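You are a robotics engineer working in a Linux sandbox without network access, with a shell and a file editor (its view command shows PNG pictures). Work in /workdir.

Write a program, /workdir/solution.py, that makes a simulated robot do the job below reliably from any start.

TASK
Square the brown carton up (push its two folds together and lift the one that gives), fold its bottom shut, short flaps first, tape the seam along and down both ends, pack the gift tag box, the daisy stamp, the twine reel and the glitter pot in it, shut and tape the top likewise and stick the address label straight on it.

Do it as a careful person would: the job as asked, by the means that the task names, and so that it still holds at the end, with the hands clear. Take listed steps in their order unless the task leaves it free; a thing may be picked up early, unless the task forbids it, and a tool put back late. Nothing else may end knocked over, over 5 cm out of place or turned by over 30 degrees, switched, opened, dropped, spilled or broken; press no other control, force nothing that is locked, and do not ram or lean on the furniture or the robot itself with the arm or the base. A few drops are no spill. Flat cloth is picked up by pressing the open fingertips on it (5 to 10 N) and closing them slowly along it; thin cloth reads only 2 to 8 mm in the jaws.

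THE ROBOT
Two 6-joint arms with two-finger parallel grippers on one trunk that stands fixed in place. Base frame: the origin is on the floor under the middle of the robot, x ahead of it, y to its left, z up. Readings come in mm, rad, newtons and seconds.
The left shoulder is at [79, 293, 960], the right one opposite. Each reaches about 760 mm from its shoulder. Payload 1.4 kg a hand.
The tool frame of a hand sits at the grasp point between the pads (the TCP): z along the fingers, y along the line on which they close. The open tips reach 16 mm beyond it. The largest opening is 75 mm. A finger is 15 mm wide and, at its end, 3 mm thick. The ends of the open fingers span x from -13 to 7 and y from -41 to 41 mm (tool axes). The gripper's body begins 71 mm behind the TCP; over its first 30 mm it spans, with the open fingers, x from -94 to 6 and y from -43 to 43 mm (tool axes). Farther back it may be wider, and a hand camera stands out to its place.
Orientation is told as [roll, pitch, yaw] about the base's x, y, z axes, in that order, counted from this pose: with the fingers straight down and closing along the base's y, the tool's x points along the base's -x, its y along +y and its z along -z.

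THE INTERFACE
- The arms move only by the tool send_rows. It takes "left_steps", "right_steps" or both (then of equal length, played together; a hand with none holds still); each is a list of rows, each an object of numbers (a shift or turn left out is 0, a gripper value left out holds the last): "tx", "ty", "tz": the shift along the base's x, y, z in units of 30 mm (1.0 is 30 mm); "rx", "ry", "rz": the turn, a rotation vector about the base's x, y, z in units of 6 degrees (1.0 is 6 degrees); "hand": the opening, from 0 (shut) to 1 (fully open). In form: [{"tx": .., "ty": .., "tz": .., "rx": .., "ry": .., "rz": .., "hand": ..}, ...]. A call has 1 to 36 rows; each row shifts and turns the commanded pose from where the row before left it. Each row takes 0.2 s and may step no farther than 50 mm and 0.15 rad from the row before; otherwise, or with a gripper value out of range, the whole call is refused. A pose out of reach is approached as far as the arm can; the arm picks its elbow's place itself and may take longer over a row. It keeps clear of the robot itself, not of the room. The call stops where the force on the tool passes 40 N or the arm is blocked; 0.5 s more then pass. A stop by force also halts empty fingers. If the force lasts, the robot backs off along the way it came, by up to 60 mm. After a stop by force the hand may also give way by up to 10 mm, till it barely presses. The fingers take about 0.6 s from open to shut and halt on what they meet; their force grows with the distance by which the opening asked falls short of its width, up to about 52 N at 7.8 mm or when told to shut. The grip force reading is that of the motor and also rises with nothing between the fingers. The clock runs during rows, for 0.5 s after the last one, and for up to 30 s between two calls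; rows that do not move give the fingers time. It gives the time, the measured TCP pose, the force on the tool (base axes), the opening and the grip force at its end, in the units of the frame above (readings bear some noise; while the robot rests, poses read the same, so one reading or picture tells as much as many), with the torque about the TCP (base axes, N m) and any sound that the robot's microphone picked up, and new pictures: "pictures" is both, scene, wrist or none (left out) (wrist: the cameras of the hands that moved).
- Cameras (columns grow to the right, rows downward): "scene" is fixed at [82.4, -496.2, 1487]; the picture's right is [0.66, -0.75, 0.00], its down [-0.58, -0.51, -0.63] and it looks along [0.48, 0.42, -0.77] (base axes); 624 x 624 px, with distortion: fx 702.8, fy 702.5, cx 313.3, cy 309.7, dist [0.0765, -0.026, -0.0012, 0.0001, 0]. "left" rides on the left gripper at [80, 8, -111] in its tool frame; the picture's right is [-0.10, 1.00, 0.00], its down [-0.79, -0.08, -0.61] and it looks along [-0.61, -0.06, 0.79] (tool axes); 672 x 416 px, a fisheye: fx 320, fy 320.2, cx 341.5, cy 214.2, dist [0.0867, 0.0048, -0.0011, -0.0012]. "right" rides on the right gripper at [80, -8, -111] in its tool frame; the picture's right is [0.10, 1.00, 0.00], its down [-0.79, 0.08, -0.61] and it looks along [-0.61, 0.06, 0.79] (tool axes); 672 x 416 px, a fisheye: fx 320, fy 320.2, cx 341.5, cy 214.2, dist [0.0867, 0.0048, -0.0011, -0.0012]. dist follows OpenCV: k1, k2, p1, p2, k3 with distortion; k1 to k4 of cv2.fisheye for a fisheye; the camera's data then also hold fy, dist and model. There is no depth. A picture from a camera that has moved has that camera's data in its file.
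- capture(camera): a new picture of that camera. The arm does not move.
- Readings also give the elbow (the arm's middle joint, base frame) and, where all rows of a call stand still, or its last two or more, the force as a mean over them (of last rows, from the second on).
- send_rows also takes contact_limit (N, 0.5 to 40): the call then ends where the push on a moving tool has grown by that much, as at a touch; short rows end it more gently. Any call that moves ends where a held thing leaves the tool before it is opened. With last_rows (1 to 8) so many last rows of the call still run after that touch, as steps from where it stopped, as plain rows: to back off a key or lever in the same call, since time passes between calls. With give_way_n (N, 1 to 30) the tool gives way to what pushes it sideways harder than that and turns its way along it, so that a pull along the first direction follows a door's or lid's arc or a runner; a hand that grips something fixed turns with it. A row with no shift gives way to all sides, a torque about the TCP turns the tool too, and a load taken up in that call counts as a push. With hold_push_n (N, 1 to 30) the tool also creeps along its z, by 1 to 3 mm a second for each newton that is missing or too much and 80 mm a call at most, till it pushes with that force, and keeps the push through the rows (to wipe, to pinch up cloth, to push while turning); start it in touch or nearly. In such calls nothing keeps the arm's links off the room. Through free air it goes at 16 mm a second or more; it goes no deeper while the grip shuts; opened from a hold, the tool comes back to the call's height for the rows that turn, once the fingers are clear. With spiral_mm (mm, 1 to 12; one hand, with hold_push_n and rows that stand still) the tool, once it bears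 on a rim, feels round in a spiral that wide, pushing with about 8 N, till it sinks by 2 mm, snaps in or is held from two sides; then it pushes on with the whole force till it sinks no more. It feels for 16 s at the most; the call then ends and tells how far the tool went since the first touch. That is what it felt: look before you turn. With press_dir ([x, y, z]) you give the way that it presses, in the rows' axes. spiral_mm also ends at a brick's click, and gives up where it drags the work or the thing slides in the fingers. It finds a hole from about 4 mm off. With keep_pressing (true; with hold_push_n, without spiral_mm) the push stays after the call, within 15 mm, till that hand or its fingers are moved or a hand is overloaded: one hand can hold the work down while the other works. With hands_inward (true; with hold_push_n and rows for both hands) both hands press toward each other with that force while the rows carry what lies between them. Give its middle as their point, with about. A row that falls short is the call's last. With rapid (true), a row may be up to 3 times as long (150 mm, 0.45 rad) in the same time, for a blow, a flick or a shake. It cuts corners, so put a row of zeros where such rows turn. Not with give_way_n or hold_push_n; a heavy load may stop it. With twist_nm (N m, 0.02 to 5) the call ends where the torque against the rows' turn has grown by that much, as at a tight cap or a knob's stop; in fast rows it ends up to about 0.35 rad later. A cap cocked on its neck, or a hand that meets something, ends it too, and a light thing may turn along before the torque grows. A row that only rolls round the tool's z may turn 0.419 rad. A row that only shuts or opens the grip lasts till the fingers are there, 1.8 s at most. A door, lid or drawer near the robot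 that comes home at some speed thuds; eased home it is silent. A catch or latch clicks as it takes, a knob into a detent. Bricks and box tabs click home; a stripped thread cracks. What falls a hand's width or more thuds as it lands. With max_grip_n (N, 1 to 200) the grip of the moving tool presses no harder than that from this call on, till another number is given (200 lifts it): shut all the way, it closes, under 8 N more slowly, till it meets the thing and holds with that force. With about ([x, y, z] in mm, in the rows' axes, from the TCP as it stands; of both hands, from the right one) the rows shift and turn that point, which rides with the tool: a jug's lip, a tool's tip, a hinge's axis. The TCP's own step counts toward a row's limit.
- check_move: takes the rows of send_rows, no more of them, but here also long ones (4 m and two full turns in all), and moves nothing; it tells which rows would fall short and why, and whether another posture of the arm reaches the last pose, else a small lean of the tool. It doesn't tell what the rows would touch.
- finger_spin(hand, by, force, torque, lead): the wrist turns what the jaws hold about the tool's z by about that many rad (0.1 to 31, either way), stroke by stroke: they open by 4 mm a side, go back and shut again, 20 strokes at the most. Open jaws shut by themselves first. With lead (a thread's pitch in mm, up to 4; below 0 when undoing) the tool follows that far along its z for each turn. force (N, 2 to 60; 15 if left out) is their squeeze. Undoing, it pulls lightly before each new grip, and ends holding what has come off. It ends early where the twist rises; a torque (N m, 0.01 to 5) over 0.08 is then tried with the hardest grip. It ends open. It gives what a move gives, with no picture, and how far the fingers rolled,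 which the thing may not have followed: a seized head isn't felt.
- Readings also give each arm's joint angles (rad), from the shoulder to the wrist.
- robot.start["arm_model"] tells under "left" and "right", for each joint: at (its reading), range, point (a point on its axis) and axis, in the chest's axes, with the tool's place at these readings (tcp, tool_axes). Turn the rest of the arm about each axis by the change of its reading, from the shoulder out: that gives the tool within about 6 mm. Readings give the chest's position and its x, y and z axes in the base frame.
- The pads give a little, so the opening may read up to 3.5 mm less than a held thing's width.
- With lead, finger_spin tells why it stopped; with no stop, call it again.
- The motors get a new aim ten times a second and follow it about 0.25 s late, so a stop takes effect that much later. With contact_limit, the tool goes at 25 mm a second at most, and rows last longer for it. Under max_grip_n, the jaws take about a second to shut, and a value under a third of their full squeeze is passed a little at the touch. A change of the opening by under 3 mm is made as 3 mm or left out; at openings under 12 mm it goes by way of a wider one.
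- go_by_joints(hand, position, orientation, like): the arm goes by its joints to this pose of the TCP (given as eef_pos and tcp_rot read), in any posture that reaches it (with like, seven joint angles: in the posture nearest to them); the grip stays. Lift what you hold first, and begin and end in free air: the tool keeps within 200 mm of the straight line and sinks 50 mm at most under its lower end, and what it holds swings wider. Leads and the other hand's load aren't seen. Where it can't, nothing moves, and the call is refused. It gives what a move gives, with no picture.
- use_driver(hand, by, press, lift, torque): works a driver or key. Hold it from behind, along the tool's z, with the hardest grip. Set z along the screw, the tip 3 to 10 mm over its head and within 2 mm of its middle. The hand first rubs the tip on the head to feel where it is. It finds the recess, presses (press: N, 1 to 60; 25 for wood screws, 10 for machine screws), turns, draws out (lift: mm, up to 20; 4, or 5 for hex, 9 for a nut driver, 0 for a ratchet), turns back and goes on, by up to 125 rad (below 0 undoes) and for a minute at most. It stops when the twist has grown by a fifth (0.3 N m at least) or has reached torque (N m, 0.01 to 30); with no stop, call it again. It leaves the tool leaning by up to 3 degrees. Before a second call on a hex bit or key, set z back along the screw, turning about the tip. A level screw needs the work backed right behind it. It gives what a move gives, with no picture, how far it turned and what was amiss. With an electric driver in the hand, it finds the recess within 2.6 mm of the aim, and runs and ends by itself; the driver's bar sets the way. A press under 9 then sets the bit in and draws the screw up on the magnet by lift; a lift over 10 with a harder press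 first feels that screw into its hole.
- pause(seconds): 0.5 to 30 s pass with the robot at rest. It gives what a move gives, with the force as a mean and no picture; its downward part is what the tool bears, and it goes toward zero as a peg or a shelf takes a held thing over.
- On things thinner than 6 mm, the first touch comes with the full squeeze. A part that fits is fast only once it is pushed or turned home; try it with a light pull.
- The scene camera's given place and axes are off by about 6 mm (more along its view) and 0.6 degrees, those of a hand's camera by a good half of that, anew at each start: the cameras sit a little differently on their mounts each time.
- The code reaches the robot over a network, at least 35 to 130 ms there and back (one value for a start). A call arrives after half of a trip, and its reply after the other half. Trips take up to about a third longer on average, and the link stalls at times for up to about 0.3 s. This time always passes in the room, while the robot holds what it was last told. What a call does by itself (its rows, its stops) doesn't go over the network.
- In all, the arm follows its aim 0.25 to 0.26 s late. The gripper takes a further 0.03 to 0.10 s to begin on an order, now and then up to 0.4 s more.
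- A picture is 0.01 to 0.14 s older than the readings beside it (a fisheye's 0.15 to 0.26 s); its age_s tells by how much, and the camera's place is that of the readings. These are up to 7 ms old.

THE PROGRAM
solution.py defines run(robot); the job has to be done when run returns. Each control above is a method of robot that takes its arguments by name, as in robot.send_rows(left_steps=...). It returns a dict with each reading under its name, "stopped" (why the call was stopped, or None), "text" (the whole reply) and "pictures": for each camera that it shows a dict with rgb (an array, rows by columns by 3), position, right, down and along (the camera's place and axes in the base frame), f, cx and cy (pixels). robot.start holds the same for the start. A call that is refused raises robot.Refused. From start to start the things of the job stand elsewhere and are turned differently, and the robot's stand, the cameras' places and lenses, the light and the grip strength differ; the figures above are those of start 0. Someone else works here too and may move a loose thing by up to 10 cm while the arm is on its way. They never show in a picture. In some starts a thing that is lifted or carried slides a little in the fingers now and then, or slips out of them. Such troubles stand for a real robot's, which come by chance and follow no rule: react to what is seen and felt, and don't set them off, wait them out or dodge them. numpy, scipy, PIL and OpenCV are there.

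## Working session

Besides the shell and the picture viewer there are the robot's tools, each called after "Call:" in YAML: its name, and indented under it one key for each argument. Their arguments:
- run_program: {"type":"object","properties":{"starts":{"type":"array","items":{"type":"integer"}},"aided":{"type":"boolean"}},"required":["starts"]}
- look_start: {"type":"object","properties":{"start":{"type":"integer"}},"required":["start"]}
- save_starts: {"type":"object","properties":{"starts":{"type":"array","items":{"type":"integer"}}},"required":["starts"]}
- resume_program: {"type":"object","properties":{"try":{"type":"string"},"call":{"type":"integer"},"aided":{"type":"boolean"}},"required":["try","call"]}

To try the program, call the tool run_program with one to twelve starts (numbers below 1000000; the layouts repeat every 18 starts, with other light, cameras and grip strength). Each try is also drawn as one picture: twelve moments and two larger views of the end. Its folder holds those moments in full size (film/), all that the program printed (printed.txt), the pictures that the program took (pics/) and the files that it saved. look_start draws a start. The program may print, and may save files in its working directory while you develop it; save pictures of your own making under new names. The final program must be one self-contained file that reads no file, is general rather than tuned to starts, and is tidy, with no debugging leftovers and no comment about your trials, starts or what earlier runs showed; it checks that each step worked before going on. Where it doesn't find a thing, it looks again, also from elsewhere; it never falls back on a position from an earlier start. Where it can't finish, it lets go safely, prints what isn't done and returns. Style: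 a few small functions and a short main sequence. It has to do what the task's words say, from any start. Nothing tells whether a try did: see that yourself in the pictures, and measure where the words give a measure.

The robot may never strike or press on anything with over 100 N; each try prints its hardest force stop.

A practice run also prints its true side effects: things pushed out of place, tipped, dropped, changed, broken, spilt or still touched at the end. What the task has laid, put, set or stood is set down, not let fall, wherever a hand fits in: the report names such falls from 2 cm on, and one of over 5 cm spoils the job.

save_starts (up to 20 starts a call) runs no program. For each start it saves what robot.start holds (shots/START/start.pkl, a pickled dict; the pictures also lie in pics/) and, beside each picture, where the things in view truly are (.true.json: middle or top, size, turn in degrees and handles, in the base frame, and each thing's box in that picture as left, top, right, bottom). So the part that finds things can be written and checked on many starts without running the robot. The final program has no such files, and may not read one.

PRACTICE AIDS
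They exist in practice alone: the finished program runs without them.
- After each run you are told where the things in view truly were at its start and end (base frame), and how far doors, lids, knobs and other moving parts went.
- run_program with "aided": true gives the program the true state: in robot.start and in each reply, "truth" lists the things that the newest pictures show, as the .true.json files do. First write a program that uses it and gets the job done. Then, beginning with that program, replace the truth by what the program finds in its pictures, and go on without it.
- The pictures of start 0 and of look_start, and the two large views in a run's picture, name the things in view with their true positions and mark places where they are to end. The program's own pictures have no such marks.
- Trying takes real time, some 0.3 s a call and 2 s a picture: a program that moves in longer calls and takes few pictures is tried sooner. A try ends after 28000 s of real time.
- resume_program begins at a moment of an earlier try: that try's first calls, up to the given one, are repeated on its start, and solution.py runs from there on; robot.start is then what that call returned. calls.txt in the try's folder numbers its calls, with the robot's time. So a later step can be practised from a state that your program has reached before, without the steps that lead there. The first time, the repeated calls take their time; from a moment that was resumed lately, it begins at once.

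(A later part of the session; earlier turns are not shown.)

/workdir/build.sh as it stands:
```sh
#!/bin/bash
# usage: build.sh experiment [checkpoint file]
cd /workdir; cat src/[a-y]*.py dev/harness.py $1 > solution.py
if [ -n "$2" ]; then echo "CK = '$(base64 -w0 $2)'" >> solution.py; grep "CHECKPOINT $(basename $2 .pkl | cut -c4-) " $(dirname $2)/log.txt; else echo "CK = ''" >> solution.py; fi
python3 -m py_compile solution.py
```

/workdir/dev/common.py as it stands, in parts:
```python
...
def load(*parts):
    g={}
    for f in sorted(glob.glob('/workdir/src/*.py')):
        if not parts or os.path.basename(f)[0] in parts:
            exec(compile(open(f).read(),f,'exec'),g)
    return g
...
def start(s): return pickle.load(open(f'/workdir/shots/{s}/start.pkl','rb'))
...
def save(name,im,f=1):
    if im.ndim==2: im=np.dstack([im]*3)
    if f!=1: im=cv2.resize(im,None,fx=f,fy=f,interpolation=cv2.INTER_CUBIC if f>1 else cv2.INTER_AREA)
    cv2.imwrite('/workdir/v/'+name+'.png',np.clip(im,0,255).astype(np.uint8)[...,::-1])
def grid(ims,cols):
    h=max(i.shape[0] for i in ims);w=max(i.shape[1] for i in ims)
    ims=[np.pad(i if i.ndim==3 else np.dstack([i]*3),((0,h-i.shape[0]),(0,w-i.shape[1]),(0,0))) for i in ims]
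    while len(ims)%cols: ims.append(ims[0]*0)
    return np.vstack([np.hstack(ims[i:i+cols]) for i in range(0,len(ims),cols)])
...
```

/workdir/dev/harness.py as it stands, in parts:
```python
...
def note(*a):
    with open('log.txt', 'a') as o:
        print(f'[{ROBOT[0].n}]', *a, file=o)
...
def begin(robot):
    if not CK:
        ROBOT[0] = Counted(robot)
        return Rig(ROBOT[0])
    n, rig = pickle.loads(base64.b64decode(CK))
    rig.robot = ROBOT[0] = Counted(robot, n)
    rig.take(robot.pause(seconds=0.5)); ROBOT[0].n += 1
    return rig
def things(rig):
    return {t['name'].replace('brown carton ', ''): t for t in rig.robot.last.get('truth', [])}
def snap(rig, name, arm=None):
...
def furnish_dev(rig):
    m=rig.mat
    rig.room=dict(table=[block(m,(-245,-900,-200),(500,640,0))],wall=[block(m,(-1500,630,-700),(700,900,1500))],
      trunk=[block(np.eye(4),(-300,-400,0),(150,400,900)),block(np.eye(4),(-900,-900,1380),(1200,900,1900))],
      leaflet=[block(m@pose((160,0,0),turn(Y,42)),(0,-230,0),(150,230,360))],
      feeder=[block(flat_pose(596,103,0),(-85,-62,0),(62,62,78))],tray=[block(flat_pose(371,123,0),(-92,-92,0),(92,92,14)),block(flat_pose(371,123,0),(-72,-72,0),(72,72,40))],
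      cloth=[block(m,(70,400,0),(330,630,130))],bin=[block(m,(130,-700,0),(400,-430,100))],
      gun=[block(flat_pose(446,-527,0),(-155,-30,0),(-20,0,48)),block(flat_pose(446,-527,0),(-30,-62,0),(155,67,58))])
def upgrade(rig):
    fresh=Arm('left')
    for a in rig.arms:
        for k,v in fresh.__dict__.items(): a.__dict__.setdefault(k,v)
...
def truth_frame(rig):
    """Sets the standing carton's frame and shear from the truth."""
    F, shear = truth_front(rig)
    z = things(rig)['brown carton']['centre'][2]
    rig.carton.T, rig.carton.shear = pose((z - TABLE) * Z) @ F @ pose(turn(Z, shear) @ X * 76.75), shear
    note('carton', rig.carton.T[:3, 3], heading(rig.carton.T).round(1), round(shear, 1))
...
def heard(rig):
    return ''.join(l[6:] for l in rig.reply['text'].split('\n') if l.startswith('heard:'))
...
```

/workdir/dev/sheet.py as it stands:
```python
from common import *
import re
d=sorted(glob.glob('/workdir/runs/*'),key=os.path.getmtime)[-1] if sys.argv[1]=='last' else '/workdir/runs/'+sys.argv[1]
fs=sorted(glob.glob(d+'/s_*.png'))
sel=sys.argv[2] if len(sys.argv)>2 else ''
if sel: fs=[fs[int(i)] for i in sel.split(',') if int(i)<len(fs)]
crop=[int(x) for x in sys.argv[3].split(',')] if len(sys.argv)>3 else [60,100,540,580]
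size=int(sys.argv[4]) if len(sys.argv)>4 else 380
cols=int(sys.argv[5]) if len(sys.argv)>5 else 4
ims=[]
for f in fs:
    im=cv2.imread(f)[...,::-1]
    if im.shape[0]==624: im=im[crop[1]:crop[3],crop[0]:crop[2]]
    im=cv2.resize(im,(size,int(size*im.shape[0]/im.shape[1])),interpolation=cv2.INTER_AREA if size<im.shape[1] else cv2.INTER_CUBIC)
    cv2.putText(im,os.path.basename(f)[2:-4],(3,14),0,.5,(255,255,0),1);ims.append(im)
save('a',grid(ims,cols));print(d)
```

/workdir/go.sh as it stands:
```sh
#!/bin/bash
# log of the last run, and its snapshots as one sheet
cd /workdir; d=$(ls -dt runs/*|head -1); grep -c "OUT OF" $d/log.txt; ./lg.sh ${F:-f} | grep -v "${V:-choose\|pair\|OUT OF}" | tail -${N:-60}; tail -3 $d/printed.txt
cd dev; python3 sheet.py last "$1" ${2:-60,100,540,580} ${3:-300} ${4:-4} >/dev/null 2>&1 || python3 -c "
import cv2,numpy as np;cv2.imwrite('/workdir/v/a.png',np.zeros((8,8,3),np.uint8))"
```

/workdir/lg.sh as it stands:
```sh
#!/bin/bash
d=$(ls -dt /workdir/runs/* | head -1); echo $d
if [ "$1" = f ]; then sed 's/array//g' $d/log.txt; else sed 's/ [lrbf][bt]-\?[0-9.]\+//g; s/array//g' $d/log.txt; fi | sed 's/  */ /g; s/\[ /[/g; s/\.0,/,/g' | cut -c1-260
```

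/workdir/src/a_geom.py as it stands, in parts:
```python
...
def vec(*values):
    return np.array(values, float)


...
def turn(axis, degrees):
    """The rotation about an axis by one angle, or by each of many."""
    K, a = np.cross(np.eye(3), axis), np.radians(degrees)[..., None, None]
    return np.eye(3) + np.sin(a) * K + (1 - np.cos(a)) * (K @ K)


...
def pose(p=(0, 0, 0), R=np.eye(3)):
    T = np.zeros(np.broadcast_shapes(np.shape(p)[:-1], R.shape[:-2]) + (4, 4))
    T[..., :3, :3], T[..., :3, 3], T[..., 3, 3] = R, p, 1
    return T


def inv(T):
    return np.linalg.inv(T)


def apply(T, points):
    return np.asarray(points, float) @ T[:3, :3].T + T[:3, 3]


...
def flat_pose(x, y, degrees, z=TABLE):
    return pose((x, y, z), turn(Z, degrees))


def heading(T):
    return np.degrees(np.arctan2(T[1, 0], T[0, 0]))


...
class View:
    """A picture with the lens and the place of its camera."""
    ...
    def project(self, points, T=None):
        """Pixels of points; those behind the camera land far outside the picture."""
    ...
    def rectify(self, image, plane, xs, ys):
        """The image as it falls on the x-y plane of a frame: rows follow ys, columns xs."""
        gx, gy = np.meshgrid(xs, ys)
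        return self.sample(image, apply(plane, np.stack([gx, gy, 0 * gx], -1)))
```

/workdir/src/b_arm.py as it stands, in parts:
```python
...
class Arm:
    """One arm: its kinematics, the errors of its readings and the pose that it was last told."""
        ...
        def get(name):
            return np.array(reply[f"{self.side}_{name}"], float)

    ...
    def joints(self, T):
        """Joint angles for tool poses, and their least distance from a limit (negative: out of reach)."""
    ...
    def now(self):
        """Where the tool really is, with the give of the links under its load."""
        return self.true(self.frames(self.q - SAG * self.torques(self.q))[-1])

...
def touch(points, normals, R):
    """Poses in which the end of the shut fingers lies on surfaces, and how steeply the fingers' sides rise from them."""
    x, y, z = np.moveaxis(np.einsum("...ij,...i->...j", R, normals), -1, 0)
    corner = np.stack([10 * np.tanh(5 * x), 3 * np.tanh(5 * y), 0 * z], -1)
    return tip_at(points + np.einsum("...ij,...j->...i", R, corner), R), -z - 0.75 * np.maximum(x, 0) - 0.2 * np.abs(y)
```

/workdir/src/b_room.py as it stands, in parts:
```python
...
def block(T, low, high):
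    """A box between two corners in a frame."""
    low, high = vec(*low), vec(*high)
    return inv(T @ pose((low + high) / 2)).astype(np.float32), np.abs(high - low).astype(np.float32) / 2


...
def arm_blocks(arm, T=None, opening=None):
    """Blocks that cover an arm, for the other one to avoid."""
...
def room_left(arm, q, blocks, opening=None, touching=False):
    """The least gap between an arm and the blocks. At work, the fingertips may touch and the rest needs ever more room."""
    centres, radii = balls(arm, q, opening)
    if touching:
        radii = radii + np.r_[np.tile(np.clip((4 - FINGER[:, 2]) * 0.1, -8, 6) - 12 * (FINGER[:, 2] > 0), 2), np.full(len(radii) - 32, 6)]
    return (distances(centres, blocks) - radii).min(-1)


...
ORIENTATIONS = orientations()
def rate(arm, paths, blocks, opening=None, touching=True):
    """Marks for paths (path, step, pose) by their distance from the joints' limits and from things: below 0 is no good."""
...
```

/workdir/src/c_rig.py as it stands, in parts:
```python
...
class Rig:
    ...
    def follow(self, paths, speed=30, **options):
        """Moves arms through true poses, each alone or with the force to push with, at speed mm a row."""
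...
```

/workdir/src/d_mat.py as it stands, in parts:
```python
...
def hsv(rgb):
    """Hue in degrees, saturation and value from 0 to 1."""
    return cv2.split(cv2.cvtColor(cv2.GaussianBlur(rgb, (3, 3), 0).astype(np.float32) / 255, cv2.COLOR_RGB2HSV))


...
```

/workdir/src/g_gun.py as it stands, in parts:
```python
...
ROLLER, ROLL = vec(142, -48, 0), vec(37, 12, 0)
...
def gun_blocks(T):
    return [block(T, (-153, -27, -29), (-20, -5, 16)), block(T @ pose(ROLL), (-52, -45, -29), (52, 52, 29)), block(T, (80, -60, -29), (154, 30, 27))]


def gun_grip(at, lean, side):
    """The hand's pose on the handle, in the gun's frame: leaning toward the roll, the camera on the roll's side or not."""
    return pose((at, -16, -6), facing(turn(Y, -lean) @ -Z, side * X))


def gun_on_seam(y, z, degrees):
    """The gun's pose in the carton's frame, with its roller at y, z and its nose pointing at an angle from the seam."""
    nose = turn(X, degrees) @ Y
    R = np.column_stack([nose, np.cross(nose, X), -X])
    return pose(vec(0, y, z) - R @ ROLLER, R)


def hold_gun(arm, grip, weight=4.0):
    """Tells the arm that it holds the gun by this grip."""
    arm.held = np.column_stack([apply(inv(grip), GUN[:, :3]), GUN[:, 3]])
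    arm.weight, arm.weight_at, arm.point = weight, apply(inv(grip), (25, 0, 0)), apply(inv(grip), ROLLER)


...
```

View /workdir/v/a.png

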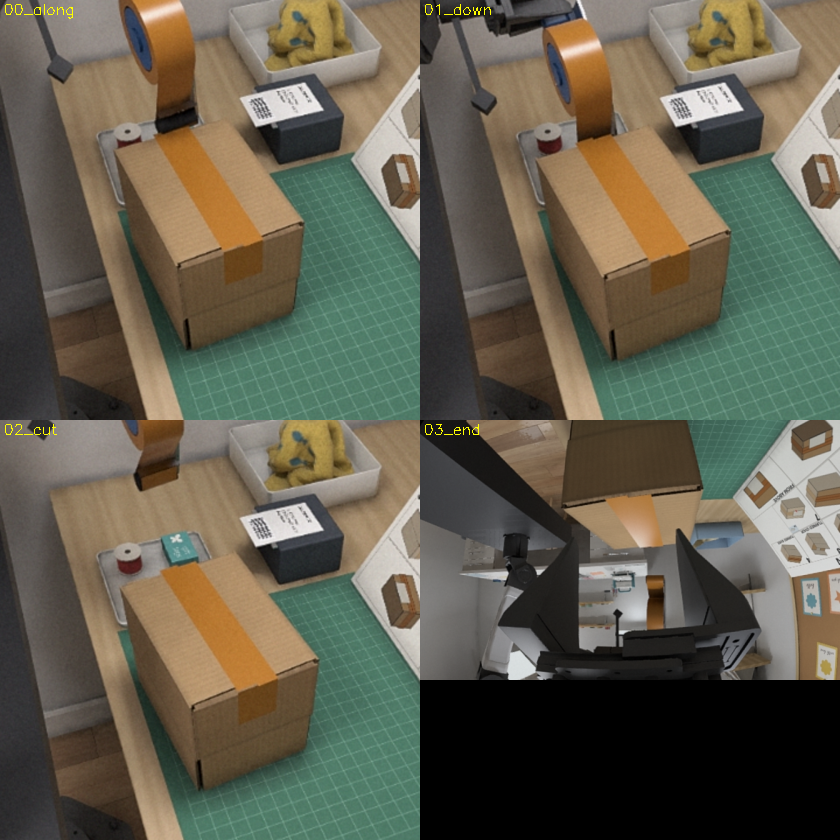

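```bash
cd /workdir; cat > dev/e6.py <<'E'

def run(robot):
    rig=begin(robot); upgrade(rig); furnish_dev(rig)
    L,R=rig.arms
    carton=rig.carton
    g2=gun_grip(-42,0,1)
    truth_frame(rig); C=carton.T
    def go(y,z,th,fz,speed=10):
        s=rig.follow({R:[(C@gun_on_seam(y,z,th)@g2,vec(0,0,fz))]},speed=speed)
        G=inv(C)@R.now()@inv(g2)
        return '%s z%.1f th%.0f %s'%(s or '',apply(G,ROLLER)[2],np.degrees(np.arctan2(G[2,0],G[1,0]))%360,heard(rig))
    note('lift',[go(105,z,230,0) for z in (75,90,105,120,135,150)])
    go(0,150,240,0,25)
    go(0,72,240,0,20)
    note('force',[go(0,65,240,-f) for f in (0,1,2,3,4,5,7)])
    for th in (225,215,205,190,175,260,275,290,305,315,325,340):
        y=0
        a=go(y,150,th,0,25); b=go(y,72,th,0,20)
        note(th,a[-6:],b[-6:],'|',go(y,65,th,-7),'|',go(y+30,65,th,-7),things(rig).get('brown carton',{}).get('centre'))
    snap(rig,'end')
E
./build.sh dev/e6.py runs/056_start16/ck_along.pkl
```

```text
[257] CHECKPOINT along t 406.8
```

Call:
resume_program:
  try: "runs/056_start16"
  call: 257
  aided: true

```text
start 16: the program ran to its end; ended at 493 s after 66 calls; force stops 0; side effects: order gun is still touched; picture: runs/057_start16/film.png
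truly, at the start (base frame, mm): brown carton middle [425.0, -140.0, 742.0], turned -90.0 degrees; gift tag box middle [422.0, 160.0, 758.0], turned -90.0 degrees; brown carton inside top [380.0, -140.0, 818.0], turned -90.0 degrees; daisy stamp middle [338.0, 83.0, 756.0], turned -90.0 degrees; twine reel middle [338.0, 167.0, 761.0], turned -90.0 degrees; glitter pot middle [422.0, 75.0, 761.0], turned -90.0 degrees; address label middle [579.0, 105.0, 815.0], turned -90.0 degrees; brown carton left bottom flap middle [340.0, -110.0, 748.0], turned to 0.0 degrees (shut 90.0, open 0.0); brown carton front bottom flap middle [336.0, -140.0, 742.0], turned to 0.0 degrees (shut 90.0, open 0.0); picking tray middle [380.0, 125.0, 746.0], turned -90.0 degrees; brown carton left wall middle [425.0, -110.0, 748.0], turned to 2.0 degrees (shut 90.0, open 0.0); brown carton back bottom flap middle [336.0, -290.0, 751.0], turned to 0.0 degrees (shut 90.0, open 0.0); brown carton left top flap middle [510.0, -110.0, 748.0], turned to 0.0 degrees (shut 90.0, open 0.0); brown carton back wall middle [425.0, -290.0, 751.0], turned to 178.0 degrees (shut 90.0, open 0.0); brown carton front top flap middle [514.0, -140.0, 742.0], turned to 0.0 degrees (shut 90.0, open 0.0); brown carton right bottom flap middle [340.0, -320.0, 744.0], turned to -0.0 degrees (shut 90.0, open 0.0)
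truly, at the end (base frame, mm): brown carton middle [324.0, -103.0, 866.0], turned -84.0 degrees; brown carton inside top [400.0, -95.0, 911.0], turned -84.0 degrees; twine reel middle [338.0, 167.0, 761.0], turned -90.0 degrees; address label middle [579.0, 105.0, 815.0], turned -90.0 degrees; blue tape gun middle [414.0, -274.0, 972.0], turned 86.0 degrees; brown carton right bottom flap middle [409.0, -165.0, 913.0], turned to 90.0 degrees (shut 90.0, open 0.0); brown carton right wall middle [412.0, -203.0, 866.0], turned to 88.2 degrees (shut 90.0, open 0.0); brown carton back bottom flap middle [439.0, -95.0, 917.0], turned to 90.3 degrees (shut 90.0, open 0.0); brown carton front bottom flap middle [362.0, -99.0, 917.0], turned to 90.3 degrees (shut 90.0, open 0.0); brown carton right top flap middle [412.0, -202.0, 781.0], turned to 0.9 degrees (shut 90.0, open 0.0); brown carton back wall middle [477.0, -91.0, 866.0], turned to 91.8 degrees (shut 90.0, open 0.0); brown carton left bottom flap middle [392.0, -29.0, 913.0], turned to 90.0 degrees (shut 90.0, open 0.0); brown carton back top flap middle [473.0, -91.0, 778.0], turned to 5.6 degrees (shut 90.0, open 0.0); brown carton front top flap middle [321.0, -103.0, 778.0], turned to -3.2 degrees (shut 90.0, open 0.0); brown carton left wall middle [389.0, 9.0, 866.0], turned to 88.2 degrees (shut 90.0, open 0.0); picking tray middle [380.0, 125.0, 746.0], turned -90.0 degrees
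truly, parts that move: brown carton left bottom flap turns from 90 (shut) to 0 (open) degrees: 0 at the start, 0 to 90 on the way, 90 at the end; brown carton front bottom flap turns from 90 (shut) to 0 (open) degrees: 0 at the start, 0 to 90.3 on the way, 90.3 at the end; brown carton left wall turns from 90 (shut) to 0 (open) degrees: 2 at the start, 2 to 88.3 on the way, 88.2 at the end; brown carton back bottom flap turns from 90 (shut) to 0 (open) degrees: 0 at the start, 0 to 90.3 on the way, 90.3 at the end; brown carton left top flap turns from 90 (shut) to 0 (open) degrees: 0 at the start, -1.2 to 0 on the way, -1.1 at the end; brown carton back wall turns from 90 (shut) to 0 (open) degrees: 178 at the start, 91.7 to 178 on the way, 91.8 at the end; brown carton front top flap turns from 90 (shut) to 0 (open) degrees: 0 at the start, -3.2 to 2.1 on the way, -3.2 at the end; brown carton right bottom flap turns from 90 (shut) to 0 (open) degrees: -0 at the start, -0 to 90.1 on the way, 90 at the end
```

```bash
cd /workdir; V="choose" ./go.sh "" 100,100,460,460 420 2
```

```text
0
/workdir/runs/057_start16
[259] carton [372.5 -131.4 866. ] 6.0 -1.8
[265] lift [' z75.1 th230 ', ' z89.0 th229 ', ' z103.8 th229 ', ' z118.0 th229 ', ' z133.4 th230 ', ' z148.0 th229 ']
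[274] force [' z68.2 th240 ', ' z63.8 th240 ', ' z62.7 th240 ', ' z63.2 th240 ', ' z63.6 th240 rip', ' z64.0 th240 ', ' z64.3 th240 ']
[278] 225 snap th225 | z65.1 th226 rip | z65.0 th224 rip [305, -137, 866.0]
[282] 215 snap th215 | z65.7 th216 rip | z65.4 th214 rip [305, -137, 866.0]
[286] 205 snap th205 | z65.7 th206 rip | z65.9 th205 rip [305, -137, 866.0]
[290] 190 snap th190 | z66.4 th191 rip | z66.7 th190 rip [305, -137, 866.0]
[294] 175 snap th175 | z66.9 th176 rip | z67.6 th175 rip [305, -137, 866.0]
[298] 260 , snap th259 | z62.8 th259 rip | z63.8 th259 rip [305, -137, 866.0]
[302] 275 snap th274 | z63.1 th274 rip | z63.5 th275 rip [305, -137, 866.0]
[306] 290 snap th290 | z61.6 th290 rip | z62.5 th290 rip [305, -137, 866.0]
[310] 305 snap th305 | z61.3 th305 rip | z61.4 th305 rip [305, -137, 866.0]
[314] 315 snap th315 | z65.7 th312 | z64.3 th310 [306, -137, 866.0]
[318] 325 th325 th324 | z85.5 th323 | z81.9 th320 [313, -133, 866.0]
[322] 340 th340 th341 | z108.5 th343 | z106.6 th342 [324, -103, 866.0]
[323] end ([324, -103, 866.0], -84, 90) rb90 bb90 fb90 lb90 rt1 bt6 ft-3 rw88 bw92 lw88 | L [284.9 300.8 1014.7] [0.1 0.7 -0.9] R [421.5 -309.1 1000.3] [1.4 -9. 20. ]
```

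```bash
cd /workdir/dev; cat t20.py; python3 t20.py; cat common.py; cat ../src/e_cal.py
```

```text
from common import *
g=load('a');globals().update(g)
mats=pickle.load(open('mats.pkl','rb'));print(type(mats), type(mats[0]))
for s in range(18):
    m=mats[s]; m=m if isinstance(m,np.ndarray) else m[0]
    T=truth(s);f=lambda n:(apply(inv(m),T[n]['centre'])[:2].round(0).astype(int).tolist(),int(wrap(T[n]['yaw']+90-heading(m)))) if n in T else None
    print(s,'h',int(heading(m)),'L',apply(inv(m),(60,300,0))[:2].astype(int),'R',apply(inv(m),(60,-300,0))[:2].astype(int),'C',f('brown carton'),'tray',f('picking tray'),'lab',f('address label'))
<class 'dict'> <class 'tuple'>
0 h 0 L [-470  458] R [-470 -141] C None tray ([-101, 319], -1) lab ([89, 333], 2)
1 h 0 L [-369  451] R [-370 -148] C ([-52, 39], -7) tray ([-99, 326], 0) lab ([75, 296], -4)
2 h 0 L [-378  391] R [-376 -208] C ([-53, 65], 2) tray ([-98, 301], 11) lab ([73, 279], 0)
3 h 0 L [-484  444] R [-483 -155] C ([-49, 71], -7) tray ([-95, 310], 3) lab ([70, 298], 1)
4 h 0 L [-542  494] R [-535 -105] C None tray ([-109, 327], -16) lab ([81, 306], 8)
5 h 44 L [-330  417] R [-752   -8] C ([-73, 59], -13) tray ([-108, 328], -10) lab ([77, 302], -3)
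6 h 0 L [-398  440] R [-403 -159] C ([-55, 56], 8) tray ([-79, 313], 0) lab ([97, 308], -1)
7 h 0 L [-487  490] R [-483 -109] C None tray ([-117, 323], -4) lab ([60, 289], 5)
8 h 0 L [-419  497] R [-422 -102] C ([-72, 59], 0) tray ([-90, 314], 0) lab ([77, 298], -3)
9 h 0 L [-405  442] R [-403 -157] C ([-25, 59], -20) tray ([-85, 319], 0) lab ([93, 308], -13)
10 h 0 L [-320  455] R [-319 -144] C ([-74, 75], 3) tray ([-79, 321], -4) lab ([93, 324], -13)
11 h 0 L [-519  453] R [-518 -146] C ([-61, 73], 4) tray ([-85, 320], 6) lab ([84, 316], -3)
12 h 0 L [-391  395] R [-386 -204] C ([-69, 77], -19) tray ([-115, 324], -6) lab ([72, 316], 5)
13 h 45 L [-270  453] R [-700   35] C ([-65, 98], 6) tray ([-81, 359], -18) lab ([98, 355], -9)
14 h 44 L [-331  422] R [-754   -3] C ([-60, 64], 0) tray ([-107, 329], 0) lab ([93, 309], 0)
15 h 0 L [-522  492] R [-519 -107] C ([-51, 42], 8) tray ([-101, 319], 0) lab ([76, 283], -4)
16 h 0 L [-412  495] R [-413 -104] C ([-49, 55], 0) tray ([-93, 320], 0) lab ([106, 300], 0)
17 h 0 L [-422  489] R [-430 -110] C ([-63, 45], 0) tray ([-105, 311], 0) lab ([94, 288], 0)
import sys,glob,pickle,json,os
sys.path.insert(0,'/workdir')
def load(*parts):
    g={}
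    for f in sorted(glob.glob('/workdir/src/*.py')):
        if not parts or os.path.basename(f)[0] in parts:
            exec(compile(open(f).read(),f,'exec'),g)
    return g
import numpy as np,cv2
def start(s): return pickle.load(open(f'/workdir/shots/{s}/start.pkl','rb'))
def truth(s):
    seen={}
    for c in ['scene','left','right']:
        for t in json.load(open(f'/workdir/shots/{s}/pics/000_{c}.true.json'))['things']: seen[t['name']]=t
    return seen
def pic(path):
    d=json.load(open(path[:-4]+'.json')); d['rgb']=cv2.imread(path)[...,::-1].copy(); return d
def save(name,im,f=1):
    if im.ndim==2: im=np.dstack([im]*3)
    if f!=1: im=cv2.resize(im,None,fx=f,fy=f,interpolation=cv2.INTER_CUBIC if f>1 else cv2.INTER_AREA)
    cv2.imwrite('/workdir/v/'+name+'.png',np.clip(im,0,255).astype(np.uint8)[...,::-1])
def grid(ims,cols):
    h=max(i.shape[0] for i in ims);w=max(i.shape[1] for i in ims)
    ims=[np.pad(i if i.ndim==3 else np.dstack([i]*3),((0,h-i.shape[0]),(0,w-i.shape[1]),(0,0))) for i in ims]
    while len(ims)%cols: ims.append(ims[0]*0)
    return np.vstack([np.hstack(ims[i:i+cols]) for i in range(0,len(ims),cols)])
np.set_printoptions(precision=2,suppress=True,linewidth=160)
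def lastrun(): return sorted(glob.glob('/workdir/runs/*'),key=os.path.getmtime)[-1]
def snapview(View,run,k):
    d=lastrun() if run=='last' else '/workdir/runs/'+run
    s=pickle.load(open(sorted(glob.glob(d+'/s_*.pkl'))[k],'rb')); v=View.__new__(View); v.__dict__.update(s['view']); v.info=s; return v


def survey_poses(rig, arm, mount):
    """Hand poses of varied posture from which the camera sees the bare part of the mat."""
    poses = []
    for tilt, swing, roll, height in ((5, 0, 0, 270), (10, 25, 55, 250), (25, -10, 85, 300), (0, -25, 30, 230),
                                      (30, 0, -10, 330), (5, -25, -55, 250), (20, 15, -85, 290), (0, 25, -30, 230)):
        options = []
        for more in range(0, 50, 5):
            for spot in ((60, 0), (60, 100), (60, -100), (0, 0), (0, 130), (0, -130), (-80, 130), (-80, -130)):
                target = apply(rig.mat, (*spot, 0))
                R = turn(Z, arm.bearing(target)) @ turn(Y, -tilt - more) @ turn(X, swing) @ turn(Z, roll) @ DOWN
                look = R @ mount[:3, :3] @ unit(vec(0, -0.3, 1))
                T = pose(target + look * height / max(-look[2], 0.5) * -1 - R @ mount[:3, 3], R)
                if arm.margin(T) > 0.12 and T[2, 3] > TABLE + 110 and apply(inv(rig.mat), T[:3, 3])[0] < 60 and T[0, 3] > 220:
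                    options.append((more + np.hypot(spot[0] - 60, spot[1]) / 8, T))
        if options:
            poses.append(min(options, key=lambda option: option[0])[1])
    return poses


def fit_arm(arm, shots, mat, chart):
    """Fits the arm's errors to its pictures of the mat. Returns how many of them agree with the fit."""
    shots = [(view, reading) for view, reading in shots if lock_hand_view(view, mat, chart)]

    def misses(x):
        offs = [inv(view.T) @ arm.camera(view, reading, x * SPREAD) for view, reading in shots]
        return np.reshape([np.r_[T[:3, 3] / 0.6, rotvec(T[:3, :3]) / 0.002] for T in offs], (-1, 6))

    x = np.zeros(len(SPREAD))
    for loss in ("soft_l1", "linear"):
        x = least_squares(lambda x: np.r_[misses(x).ravel(), x], x, loss=loss, max_nfev=25).x
        note(np.linalg.norm(misses(x), axis=1))
        shots = [shot for shot, miss in zip(shots, misses(x)) if np.linalg.norm(miss) < 7]
    arm.errors = x * SPREAD
    return len(shots)


def calibrate(rig):
    """Measures the scene camera and both arms against the mat."""
    rig.park(*rig.arms)
    scene = rig.look()
    rig.mat = find_mat(scene)
    if rig.mat is None:
        raise Trouble("the cutting mat was not found")
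    rig.scene_camera = scene.T
    chart = mat_map(scene, rig.mat)
    for arm in rig.arms:
        mount = inv(arm.reading) @ rig.look(arm).told
        shots = []
        for T in survey_poses(rig, arm, mount):
            rig.move({arm: T}, speed=45)
            shots.append((rig.look(arm), arm.reading))
        agree = fit_arm(arm, shots, rig.mat, chart)
        note(arm.side, len(shots), agree, np.degrees(arm.errors[:6]), arm.errors[6:9], arm.errors[12:15])
        if agree < 4:
            raise Trouble(f"the {arm.side} arm could not be measured against the mat")
        rig.park(arm)
```

```bash
cd /workdir/dev; python3 - <<'E'
from common import *
ims=[]
for s in range(18):
    f=glob.glob(f'/workdir/shots/{s}/pics/*scene.png')[0]
    im=cv2.resize(cv2.imread(f)[...,::-1],(250,250),interpolation=cv2.INTER_AREA);cv2.putText(im,str(s),(3,20),0,.7,(255,255,0),2);ims.append(im)
save('a',grid(ims,6))
E
```

```text
(no output)
```

View /workdir/v/a.png

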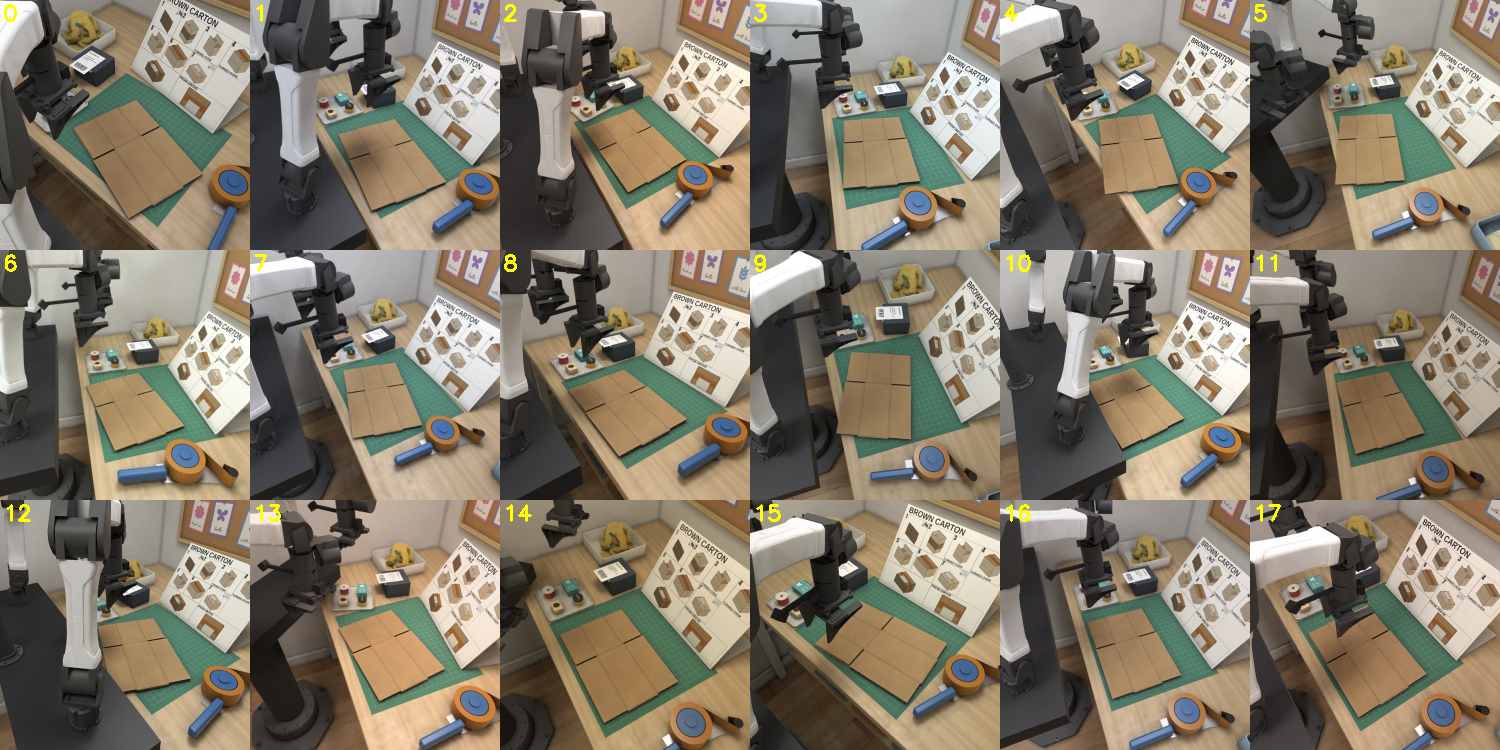

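```bash
cd /workdir/dev; cat > t32.py <<'E'
from common import *
import time
g=load();g['note']=lambda *a:None;globals().update(g)
L,R=Arm('left'),Arm('right')
room=[block(np.eye(4),(-300,-400,0),(150,400,900)),block(np.eye(4),(-900,-900,1380),(1200,900,1900)),block(np.eye(4),(0,-900,0),(1200,900,740))]
top,end=53.5,108.5
def gunpath(thf):
    return np.array([gun_on_seam(*a) for a in ((-120.5,8,265),(-120,55,255),(-90,65,250),(0,65,245),(95,65,thf+5),(120.5,50,thf),(120.5,8,thf))])
O=ORIENTATIONS[ORIENTATIONS[:,2,2]<-0.4]
def test(C,thf,grip):
    G=C@gunpath(thf);P=G@grip
    hold_gun(R,grip);R.opening=0.3
    m=rate(R,P[None],room,0.3,False)[0]
    if m<=0: return '  .   '
    bl=[b for k in (4,5,6) for b in arm_blocks(R,P[k],0.3)+gun_blocks(G[k])]
    box=[block(C,(-78.5,-108.5,-130),(78.5,108.5,top))]
    out=''
    for pts,n in (([(x,y,top) for x in (0,25) for y in (-90,-40,10)],Z),([(55,y,top) for y in (-80,0,80)],Z)):
        T,sl=touch(apply(C,pts)[:,None],C[:3,:3]@n,O[None])
        T=T[:,sl[0]>0.2].reshape(-1,1,4,4)
        q,mg=L.joints(T);q=q[mg>0.12]
        gaps=room_left(L,q,bl,0) if len(q) else np.array([-99])
        out+='%3d'%np.clip(gaps.max(),-99,99)
    return out
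for zc in (866,795):
  for thf,grip in ((220,gun_grip(-42,0,1)),):
    print('z',zc,thf)
    for x in (330,400,470):
      for y in (-150,-50,50,150):
        print('%4d %4d'%(x,y),' | '.join(test(flat_pose(x,y,h,zc),thf,grip) for h in (0,15,30,45,60,75,90)),flush=True)
E
time python3 t32.py
```

```text
z 866 220
 330 -150 -25-17 |  -9  1 |   9 23 |  58 72 |  88 99 |   .    |   .   
 330  -50 -27-29 |  -6  3 |   7 21 |  41 54 |  90 99 |  99 99 |   .   
 330   50   .    |   5  8 |   1 20 |  13 23 |  61 71 |  98 99 |  99 99
 330  150   .    |   .    |   .    |  30 26 |  39 43 |  67 75 |  97 99
 400 -150 -42-21 | -21-15 | -12 21 |  25 54 |  58 82 |   .    |   .   
 400  -50 -33-33 | -19 -6 |  -1  8 |  13 23 |  64 80 |  88 99 |   .   
 400   50   .    | -20-22 |  -9  7 |   9 20 |  35 49 |  88 99 |  99 99
 400  150   .    |   .    |   .    |   7 16 |  11 22 |  48 59 |  91 99
 470 -150 -49-37 | -32-23 | -30 -1 |  13 31 |  27 53 |   .    |   .   
 470  -50 -29-36 | -32-20 | -14 -8 |  -1 23 |  40 53 |  69 85 |  90 99
 470   50   .    |   .    | -14 -6 |   0 10 |  11 28 |  66 83 |  94 99
 470  150   .    |   .    |   .    |  -9  8 |   9 21 |  30 44 |   .   
z 795 220
 330 -150   .    |   .    |   .    |   .    |   .    |   .    |   .   
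 330  -50  -1 -1 |   .    |   .    |   .    |   .    |   .    |   .   
 330   50   .    |   .    |   .    |   .    |   .    |   .    |   .   
 330  150   .    |   .    |   .    |   .    |   .    |   .    |   .   
 400 -150 -26-13 |  -9  1 |   5 23 |   .    |   .    |   .    |   .   
 400  -50 -11-18 |  -6 10 |  14 23 |  20 43 |  69 83 |   .    |   .   
 400   50   .    |   7  5 |   9 21 |  32 34 |  58 62 |  93 99 |   .   
 400  150   .    |   .    |   .    |  42 42 |  49 49 |  77 88 |  99 99
 470 -150 -44-31 | -27-16 | -11 16 |  13 34 |   .    |   .    |   .   
 470  -50 -18-25 | -18 -6 |   0 14 |  13 26 |  42 56 |   .    |   .   
 470   50   .    |   .    |  -6 14 |  18 23 |  24 41 |  77 95 |   .   
 470  150   .    |   .    |   .    |   6 21 |  28 31 |  47 56 |   .   
real	0m13.633s
user	0m13.493s
sys	0m0.328s
```

```bash
cd /workdir; cat src/d_mat.py; python3 -c "
import pickle;m=pickle.load(open('dev/mats.pkl','rb'));print([type(x) for x in m[0]])"; ls -lt --time-style=full-iso runs | head -5; ls -l --time-style=full-iso runs/057_start16 | head -20
```

```text
# ---------------------------------------------------------------- the cutting mat as a measuring target

MAT = vec(200, 230)
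GRID = 20.0


def hsv(rgb):
    """Hue in degrees, saturation and value from 0 to 1."""
    return cv2.split(cv2.cvtColor(cv2.GaussianBlur(rgb, (3, 3), 0).astype(np.float32) / 255, cv2.COLOR_RGB2HSV))


def green(view):
    h, s, v = hsv(view.rgb)
    return ((h > 115) & (h < 178) & (s > 0.17) & (v > 0.08)).astype(np.float32)


def largest(mask):
    count, labels, stats, _ = cv2.connectedComponentsWithStats(mask.astype(np.uint8))
    return labels == 1 + np.argmax(stats[1:, cv2.CC_STAT_AREA]) if count > 1 else np.zeros(mask.shape, bool)


def grid_marks(view, mat, reach):
    """Where the mat's lines show: points on them, their normals, and the pixels at which they were found."""
    nx, ny = np.round(MAT / GRID - 1, 1)
    xs, ys = GRID * np.arange(-nx, nx + 0.1), GRID * np.arange(-ny, ny + 0.1)
    points = [(x, y + GRID / 2, 0) for x in xs for y in ys[:-1]]
    normals = [X] * len(points)
    points += [(x + GRID / 2, y, 0) for x in xs[:-1] for y in ys]
    normals += [Y] * (len(points) - len(normals))
    points, normals = np.array(points), np.array(normals)
    across = np.arange(-reach - 3, reach + 3.01, 0.5)
    along = np.cross(Z, normals)[:, None, None] * np.linspace(-6, 6, 9)[:, None]
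    patch = apply(mat, points[:, None, None] + normals[:, None, None] * across[:, None, None] + along)
    clear = view.sample(green(view), patch).mean((1, 2)) > 0.97
    light = np.log(view.sample(view.rgb.astype(np.float32).sum(2), patch).mean(2) + 1)
    light = cv2.GaussianBlur(light, (0, 0), 1.2, sigmaY=0.01)
    ridge = light[:, 6:-6] - (light[:, :-12] + light[:, 12:]) / 2
    top = np.clip(ridge.argmax(1), 1, ridge.shape[1] - 2)
    a, b, c = (ridge[np.arange(len(top)), top + k] for k in (-1, 0, 1))
    offset = across[6:-6][top] + 0.25 * (a - c) / np.minimum(a - 2 * b + c, -1e-6)
    found, beside = (view.project(apply(mat, points + normals * (offset[:, None] + k))) for k in (0, GRID))
    good = clear & (b > 0.02) & (b >= a) & (b >= c) & (np.linalg.norm(found - beside, axis=1) > 7)
    return apply(mat, points[good]), normals[good] @ mat[:3, :3].T, found[good]


def line_errors(view, T, points, normals, pixels):
    """Pixel distances of found marks from the lines on which they belong."""
    at = view.project(points, T)
    tangent = unit(view.project(points + np.cross(Z, normals), T) - at + 1e-9)
    return (pixels - at)[:, 0] * tangent[:, 1] - (pixels - at)[:, 1] * tangent[:, 0]


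def lock_on_grid(view, mat, reaches=(7, 4, 3)):
    """Moves the view's camera till the grid fits. Returns the marks that fit."""
    for reach in reaches:
        marks = grid_marks(view, mat, reach)
        if len(marks[0]) < 25:
            return None

        def errors(six):
            return np.r_[line_errors(view, view.T @ nudge(six), *marks), six[:3] / 40, six[3:] * 10]

        fit = least_squares(errors, np.zeros(6), loss="cauchy", f_scale=reach / 6, x_scale=[1, 1, 1, 0.003, 0.003, 0.003])
        view.T = view.T @ nudge(fit.x)
    good = np.abs(fit.fun[:-6]) < 1.0
    return [part[good] for part in marks] if good.sum() >= 25 and good.mean() > 0.7 else None


def find_mat(view):
    """The mat's pose, with x pointing away from the robot. Corrects the view's camera by the grid."""
    xs, ys = np.arange(0, 1100, 2.0), np.arange(-700, 800, 2.0)
    seen = view.rectify(green(view), pose((0, 0, TABLE)), xs, ys) > 0.5
    seen = cv2.morphologyEx(seen.astype(np.uint8), cv2.MORPH_OPEN, np.ones((3, 3)))
    rows, cols = np.nonzero(seen)
    if len(rows) < 3000:
        return None
    points = np.column_stack([xs[cols], ys[rows]])[::3]
    best = 0, None
    for degrees in np.arange(-70, 70, 0.5):
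        R = turn(Z, degrees)[:2, :2]
        score, middle = 0, []
        for values, half in zip((points @ R).T, MAT.astype(int)):
            counts = np.bincount((values + 1500).astype(int), minlength=3000).astype(float)
            rise = np.convolve(counts, np.r_[np.ones(6), -2 * np.ones(6)], "same")
            fall = np.convolve(counts, np.r_[-2 * np.ones(6), np.ones(6)], "same")
            both = rise[:-2 * half] + fall[2 * half:]
            score += both.max()
            middle.append(both.argmax() + half - 1500)
        if score > best[0]:
            best = score, flat_pose(*R @ middle, degrees)
    mat = best[1]
    if not lock_on_grid(view, mat):
        return None
    slip = view.told @ inv(view.T)
    yaw = flat_pose(0, 0, heading(slip), 0)
    moved = np.mean([apply(slip, p) - apply(yaw, p) for p in (mat[:3, 3], view.T[:3, 3])], axis=0)
    back = pose(moved * (1, 1, 0), yaw[:3, :3])
    view.T = back @ view.T
    return back @ mat


def tan(view):
    h, s, v = hsv(view.rgb)
    return ((h > 15) & (h < 55) & (s > 0.24) & (v > 0.2)).astype(np.float32)


def mat_map(view, mat):
    """The table seen from above, 2 mm a pixel: 1 on the bare mat, -1 off it, 0 where unknown."""
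    span = np.arange(-500, 500, 2.0)
    chart = view.rectify(green(view) - tan(view), mat, span, span)
    chart[np.abs(span) > MAT[1]] = -1
    chart[:, np.abs(span) > MAT[0]] = -1
    return chart


def catch_grid(view, mat, doubt):
    """Tries tilts, turns and heights of the camera till the mat's lines fall on one lattice, and shifts that onto the grid."""
    light = np.log(view.rgb.astype(np.float32).sum(2) + 1)
    ridge = cv2.GaussianBlur(light, (0, 0), 0.8) - cv2.GaussianBlur(light, (0, 0), 2.5)
    T = inv(mat) @ view.T
    rows, cols = np.nonzero((ridge > 0.012) & (cv2.erode(green(view), np.ones((11, 11))) > 0))
    if len(rows) < 300:
        return False
    rays = view.rays(np.column_stack([cols, rows])) @ mat[:3, :3]
    rays = rays[-rays[:, 2] > T[2, 3] / 520]
    rays = rays[::len(rays) // 700 + 1].astype(np.float32)
    tilts, best = np.arange(-doubt, doubt + 0.1), (-1,)
    trials = [(turn(Z, yaw), T[2, 3] + lift) for yaw in tilts[::2] for lift in range(-21, 22, 7)]
    spread = np.float32([R[:2, :2] * height * 2 * np.pi / GRID for R, height in trials])
    for R in (turn(X, a) @ turn(Y, b) for a in tilts for b in tilts):
        d = rays @ R.T.astype(np.float32)
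        phase = spread @ (d[:, :2] / -d[:, 2:]).T
        waves = np.cos(phase).sum(2) + 1j * np.sin(phase).sum(2)
        k = np.abs(waves).sum(1).argmax()
        if np.abs(waves[k]).sum() > best[0]:
            best = np.abs(waves[k]).sum(), trials[k][0] @ R, trials[k][1], np.angle(waves[k])
    _, R, height, phase = best
    place = T[:2, 3] + wrap(MAT - phase * GRID / (2 * np.pi) - T[:2, 3], GRID)
    view.T = mat @ pose((*place, height), R @ T[:3, :3])
    return True


def choose_cell(view, mat, chart):
    """Shifts the camera by whole cells to where the mat's outline fits the chart."""
    kind = (green(view) - tan(view))[2::4, 2::4]
    rows, cols = np.nonzero(kind)
    hits = apply(inv(mat), view.at_height(np.column_stack([cols, rows]) * 4 + 2, TABLE))[:, :2]
    shifts = [GRID * vec(i, j) for i in range(-2, 3) for j in range(-2, 3)]
    scores = [ndimage.map_coordinates(chart, ((hits + shift + 500) / 2).T[::-1], order=0) @ kind[rows, cols] for shift in shifts]
    view.T = pose(mat[:3, :2] @ shifts[np.argmax(scores)]) @ view.T


def lock_hand_view(view, mat, chart):
    """Finds a hand camera's true pose from the mat. Returns the marks that fit, or None."""
    if not catch_grid(view, mat, 8):
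        return None
    choose_cell(view, mat, chart)
    marks = lock_on_grid(view, mat, (5, 3, 3))
    return marks if marks and len(marks[0]) > 60 and line_errors(view, view.T, *marks).std() < 0.33 else None
[<class 'numpy.ndarray'>, <class 'numpy.ndarray'>]
total 228
drwxr-xr-x 4 agent agent 4096 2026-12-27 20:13:53.301302941 +0000 057_start16
drwxr-xr-x 4 agent agent 4096 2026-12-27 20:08:19.573286987 +0000 056_start16
drwxr-xr-x 4 agent agent 4096 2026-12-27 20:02:39.449270727 +0000 055_start16
drwxr-xr-x 4 agent agent 4096 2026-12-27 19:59:05.709260509 +0000 054_start16
total 2700
-rw-r--r-- 1 agent agent    6684 1970-01-01 00:00:00.000000000 +0000 calls.txt
drwxr-xr-x 2 agent agent    4096 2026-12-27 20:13:53.289302941 +0000 film
-rw-r--r-- 1 agent agent  873750 1970-01-01 00:00:00.000000000 +0000 film.png
-rw-r--r-- 1 agent agent    1501 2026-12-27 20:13:05.145300639 +0000 log.txt
drwxr-xr-x 2 agent agent    4096 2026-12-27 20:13:05.108092378 +0000 pics
-rw-r--r-- 1 agent agent       0 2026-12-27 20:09:16.410312602 +0000 printed.txt
-rw-r--r-- 1 agent agent 1172522 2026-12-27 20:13:05.145300639 +0000 s_00_end.pkl
-rw-r--r-- 1 agent agent  605386 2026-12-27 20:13:05.141300639 +0000 s_00_end.png
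-rw-r--r-- 1 agent agent   74135 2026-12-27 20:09:16.104205726 +0000 solution.py
-rw-r--r-- 1 agent agent    7131 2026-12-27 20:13:05.121300638 +0000 trace.txt
```

```bash
cd /workdir; cat > src/e_find.py <<'E'


# ---------------------------------------------------------------- finding things with flat tops

def box(x0, x1, y0, y1):
    return vec([x0, y0], [x1, y0], [x1, y1], [x0, y1])


def disc(radius, at=(0, 0)):
    return at + radius * turn(Z, np.arange(0, 360, 10))[:, :2, 0]


def coloured(view, hues=(0, 360), saturations=(0, 1), values=(0, 1)):
    mask = np.ones(view.rgb.shape[:2], bool)
    for channel, (low, high) in zip(hsv(view.rgb), (hues, saturations, values)):
        mask &= (channel >= low) & (channel <= high)
    return mask


def match(view, layers, guess, reach, angles, step, rim=8):
    """The pose near a guess in which level outlines, each (mask, height, corners), fit best, and how well: 1 is perfect."""
    size = int((max(np.linalg.norm(corners, axis=1).max() for *_, corners in layers) + rim) / step) + 1
    span = step * np.arange(-size - int(reach / step), size + int(reach / step) + 1)
    charts = [view.rectify(2 * mask.astype(np.float32) - 1, guess @ pose(height * Z), span, span) for mask, height, _ in layers]
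    ring = cv2.getStructuringElement(cv2.MORPH_ELLIPSE, (2 * int(rim / step) + 1,) * 2)
    scores = np.zeros((len(angles), *[len(span) - 2 * size] * 2), np.float32)
    for k, angle in enumerate(angles):
        for chart, (*_, corners) in zip(charts, layers):
            shape = np.zeros((2 * size + 1,) * 2, np.uint8)
            cv2.fillPoly(shape, [np.int32(16 * (corners @ turn(Z, angle)[:2, :2].T / step + size))], 255, cv2.LINE_AA, 4)
            shape = cv2.blur(shape.astype(np.float32) / 255, (2, 2), anchor=(0, 0)) if False else shape.astype(np.float32) / 255
            stamp = 2 * shape - cv2.dilate(shape, ring) - 0.7 * cv2.erode(shape, ring)
            scores[k] += cv2.matchTemplate(chart, stamp / np.abs(stamp).sum(), cv2.TM_CCORR) / len(layers)
    top = np.unravel_index(scores.argmax(), scores.shape)
    nearby = tuple(slice(max(i - 3, 0), i + 4) for i in top)
    k, row, column = np.array(ndimage.center_of_mass(np.maximum(scores[nearby] - scores[top] + 0.02, 0))) + [part.start for part in nearby]
    return guess @ flat_pose(span[size] + step * column, span[size] + step * row, np.interp(k, range(len(angles)), angles), 0), scores[top]
E
sed -i '/if False else/c\            shape = shape.astype(np.float32) / 255' src/e_find.py
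cat > dev/t33.py <<'E'
from common import *
g=load();g['note']=lambda *a:None;globals().update(g)
mats=pickle.load(open('mats.pkl','rb'));ims=[];guns={}
for s in range(18):
    m,T=mats[s];v=View(start(s)['pictures']['scene'],T)
    blue=coloured(v,(200,240),(0.4,1),(0.15,1));orange=coloured(v,(15,45),(0.65,1),(0.3,1))
    G,sc=match(v,[(blue,27,disc(37,(37,12))),(blue,12,box(-153,-20,-29,-3)),(blue|orange,10,disc(57,(37,12)))],m@pose((0,-330,29)),160,np.arange(-45,46,3),3)
    Gm=inv(m)@G;print(s,Gm[:2,3],heading(Gm).round(),round(float(sc),2));guns[s]=G
    xs,ys=np.arange(-260,300,2.),np.arange(-500,460,2.)
    im=v.rectify(v.rgb,m@pose(0*Z),xs,ys)
    px=v.project(apply(G,np.c_[box(-153,-23,-27,-5),[16]*4]));im2=v.rgb.copy();cv2.polylines(im2,[np.int32(px),np.int32(v.project(apply(G,np.c_[disc(37,(37,12)),[27]*36])))],True,(255,255,0))
    ims.append(v.rectify(im2,m,xs,ys)[::-1])
pickle.dump(guns,open('guns.pkl','wb'))
save('a',grid(ims,9),0.62)
E
cd dev; python3 t33.py
```

```text
0 [ -24.97 -327.63] 7.0 0.51
1 [  53.1  -310.95] 2.0 0.51
2 [   6.21 -279.56] 11.0 0.43
3 [ -33.45 -309.08] 14.0 0.31
4 [ -47.18 -270.79] 8.0 0.46
5 [ -34.39 -344.25] -1.0 0.1
6 [   0.52 -303.  ] -6.0 0.55
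7 [  11.59 -281.66] -3.0 0.45
8 [  47.57 -310.77] -2.0 0.5
9 [  -7.49 -305.56] -11.0 0.16
10 [  59.2  -329.39] 7.0 0.5
11 [   4.84 -332.33] 3.0 0.31
12 [ -13.66 -297.01] 7.0 0.49
13 [  40.99 -306.06] 3.0 0.43
14 [ 117.53 -451.66] -29.0 0.06
15 [ -10.42 -290.3 ] -18.0 0.52
16 [ -29.54 -331.02] -2.0 0.24
17 [ -28.6  -331.41] 0.0 0.34
```

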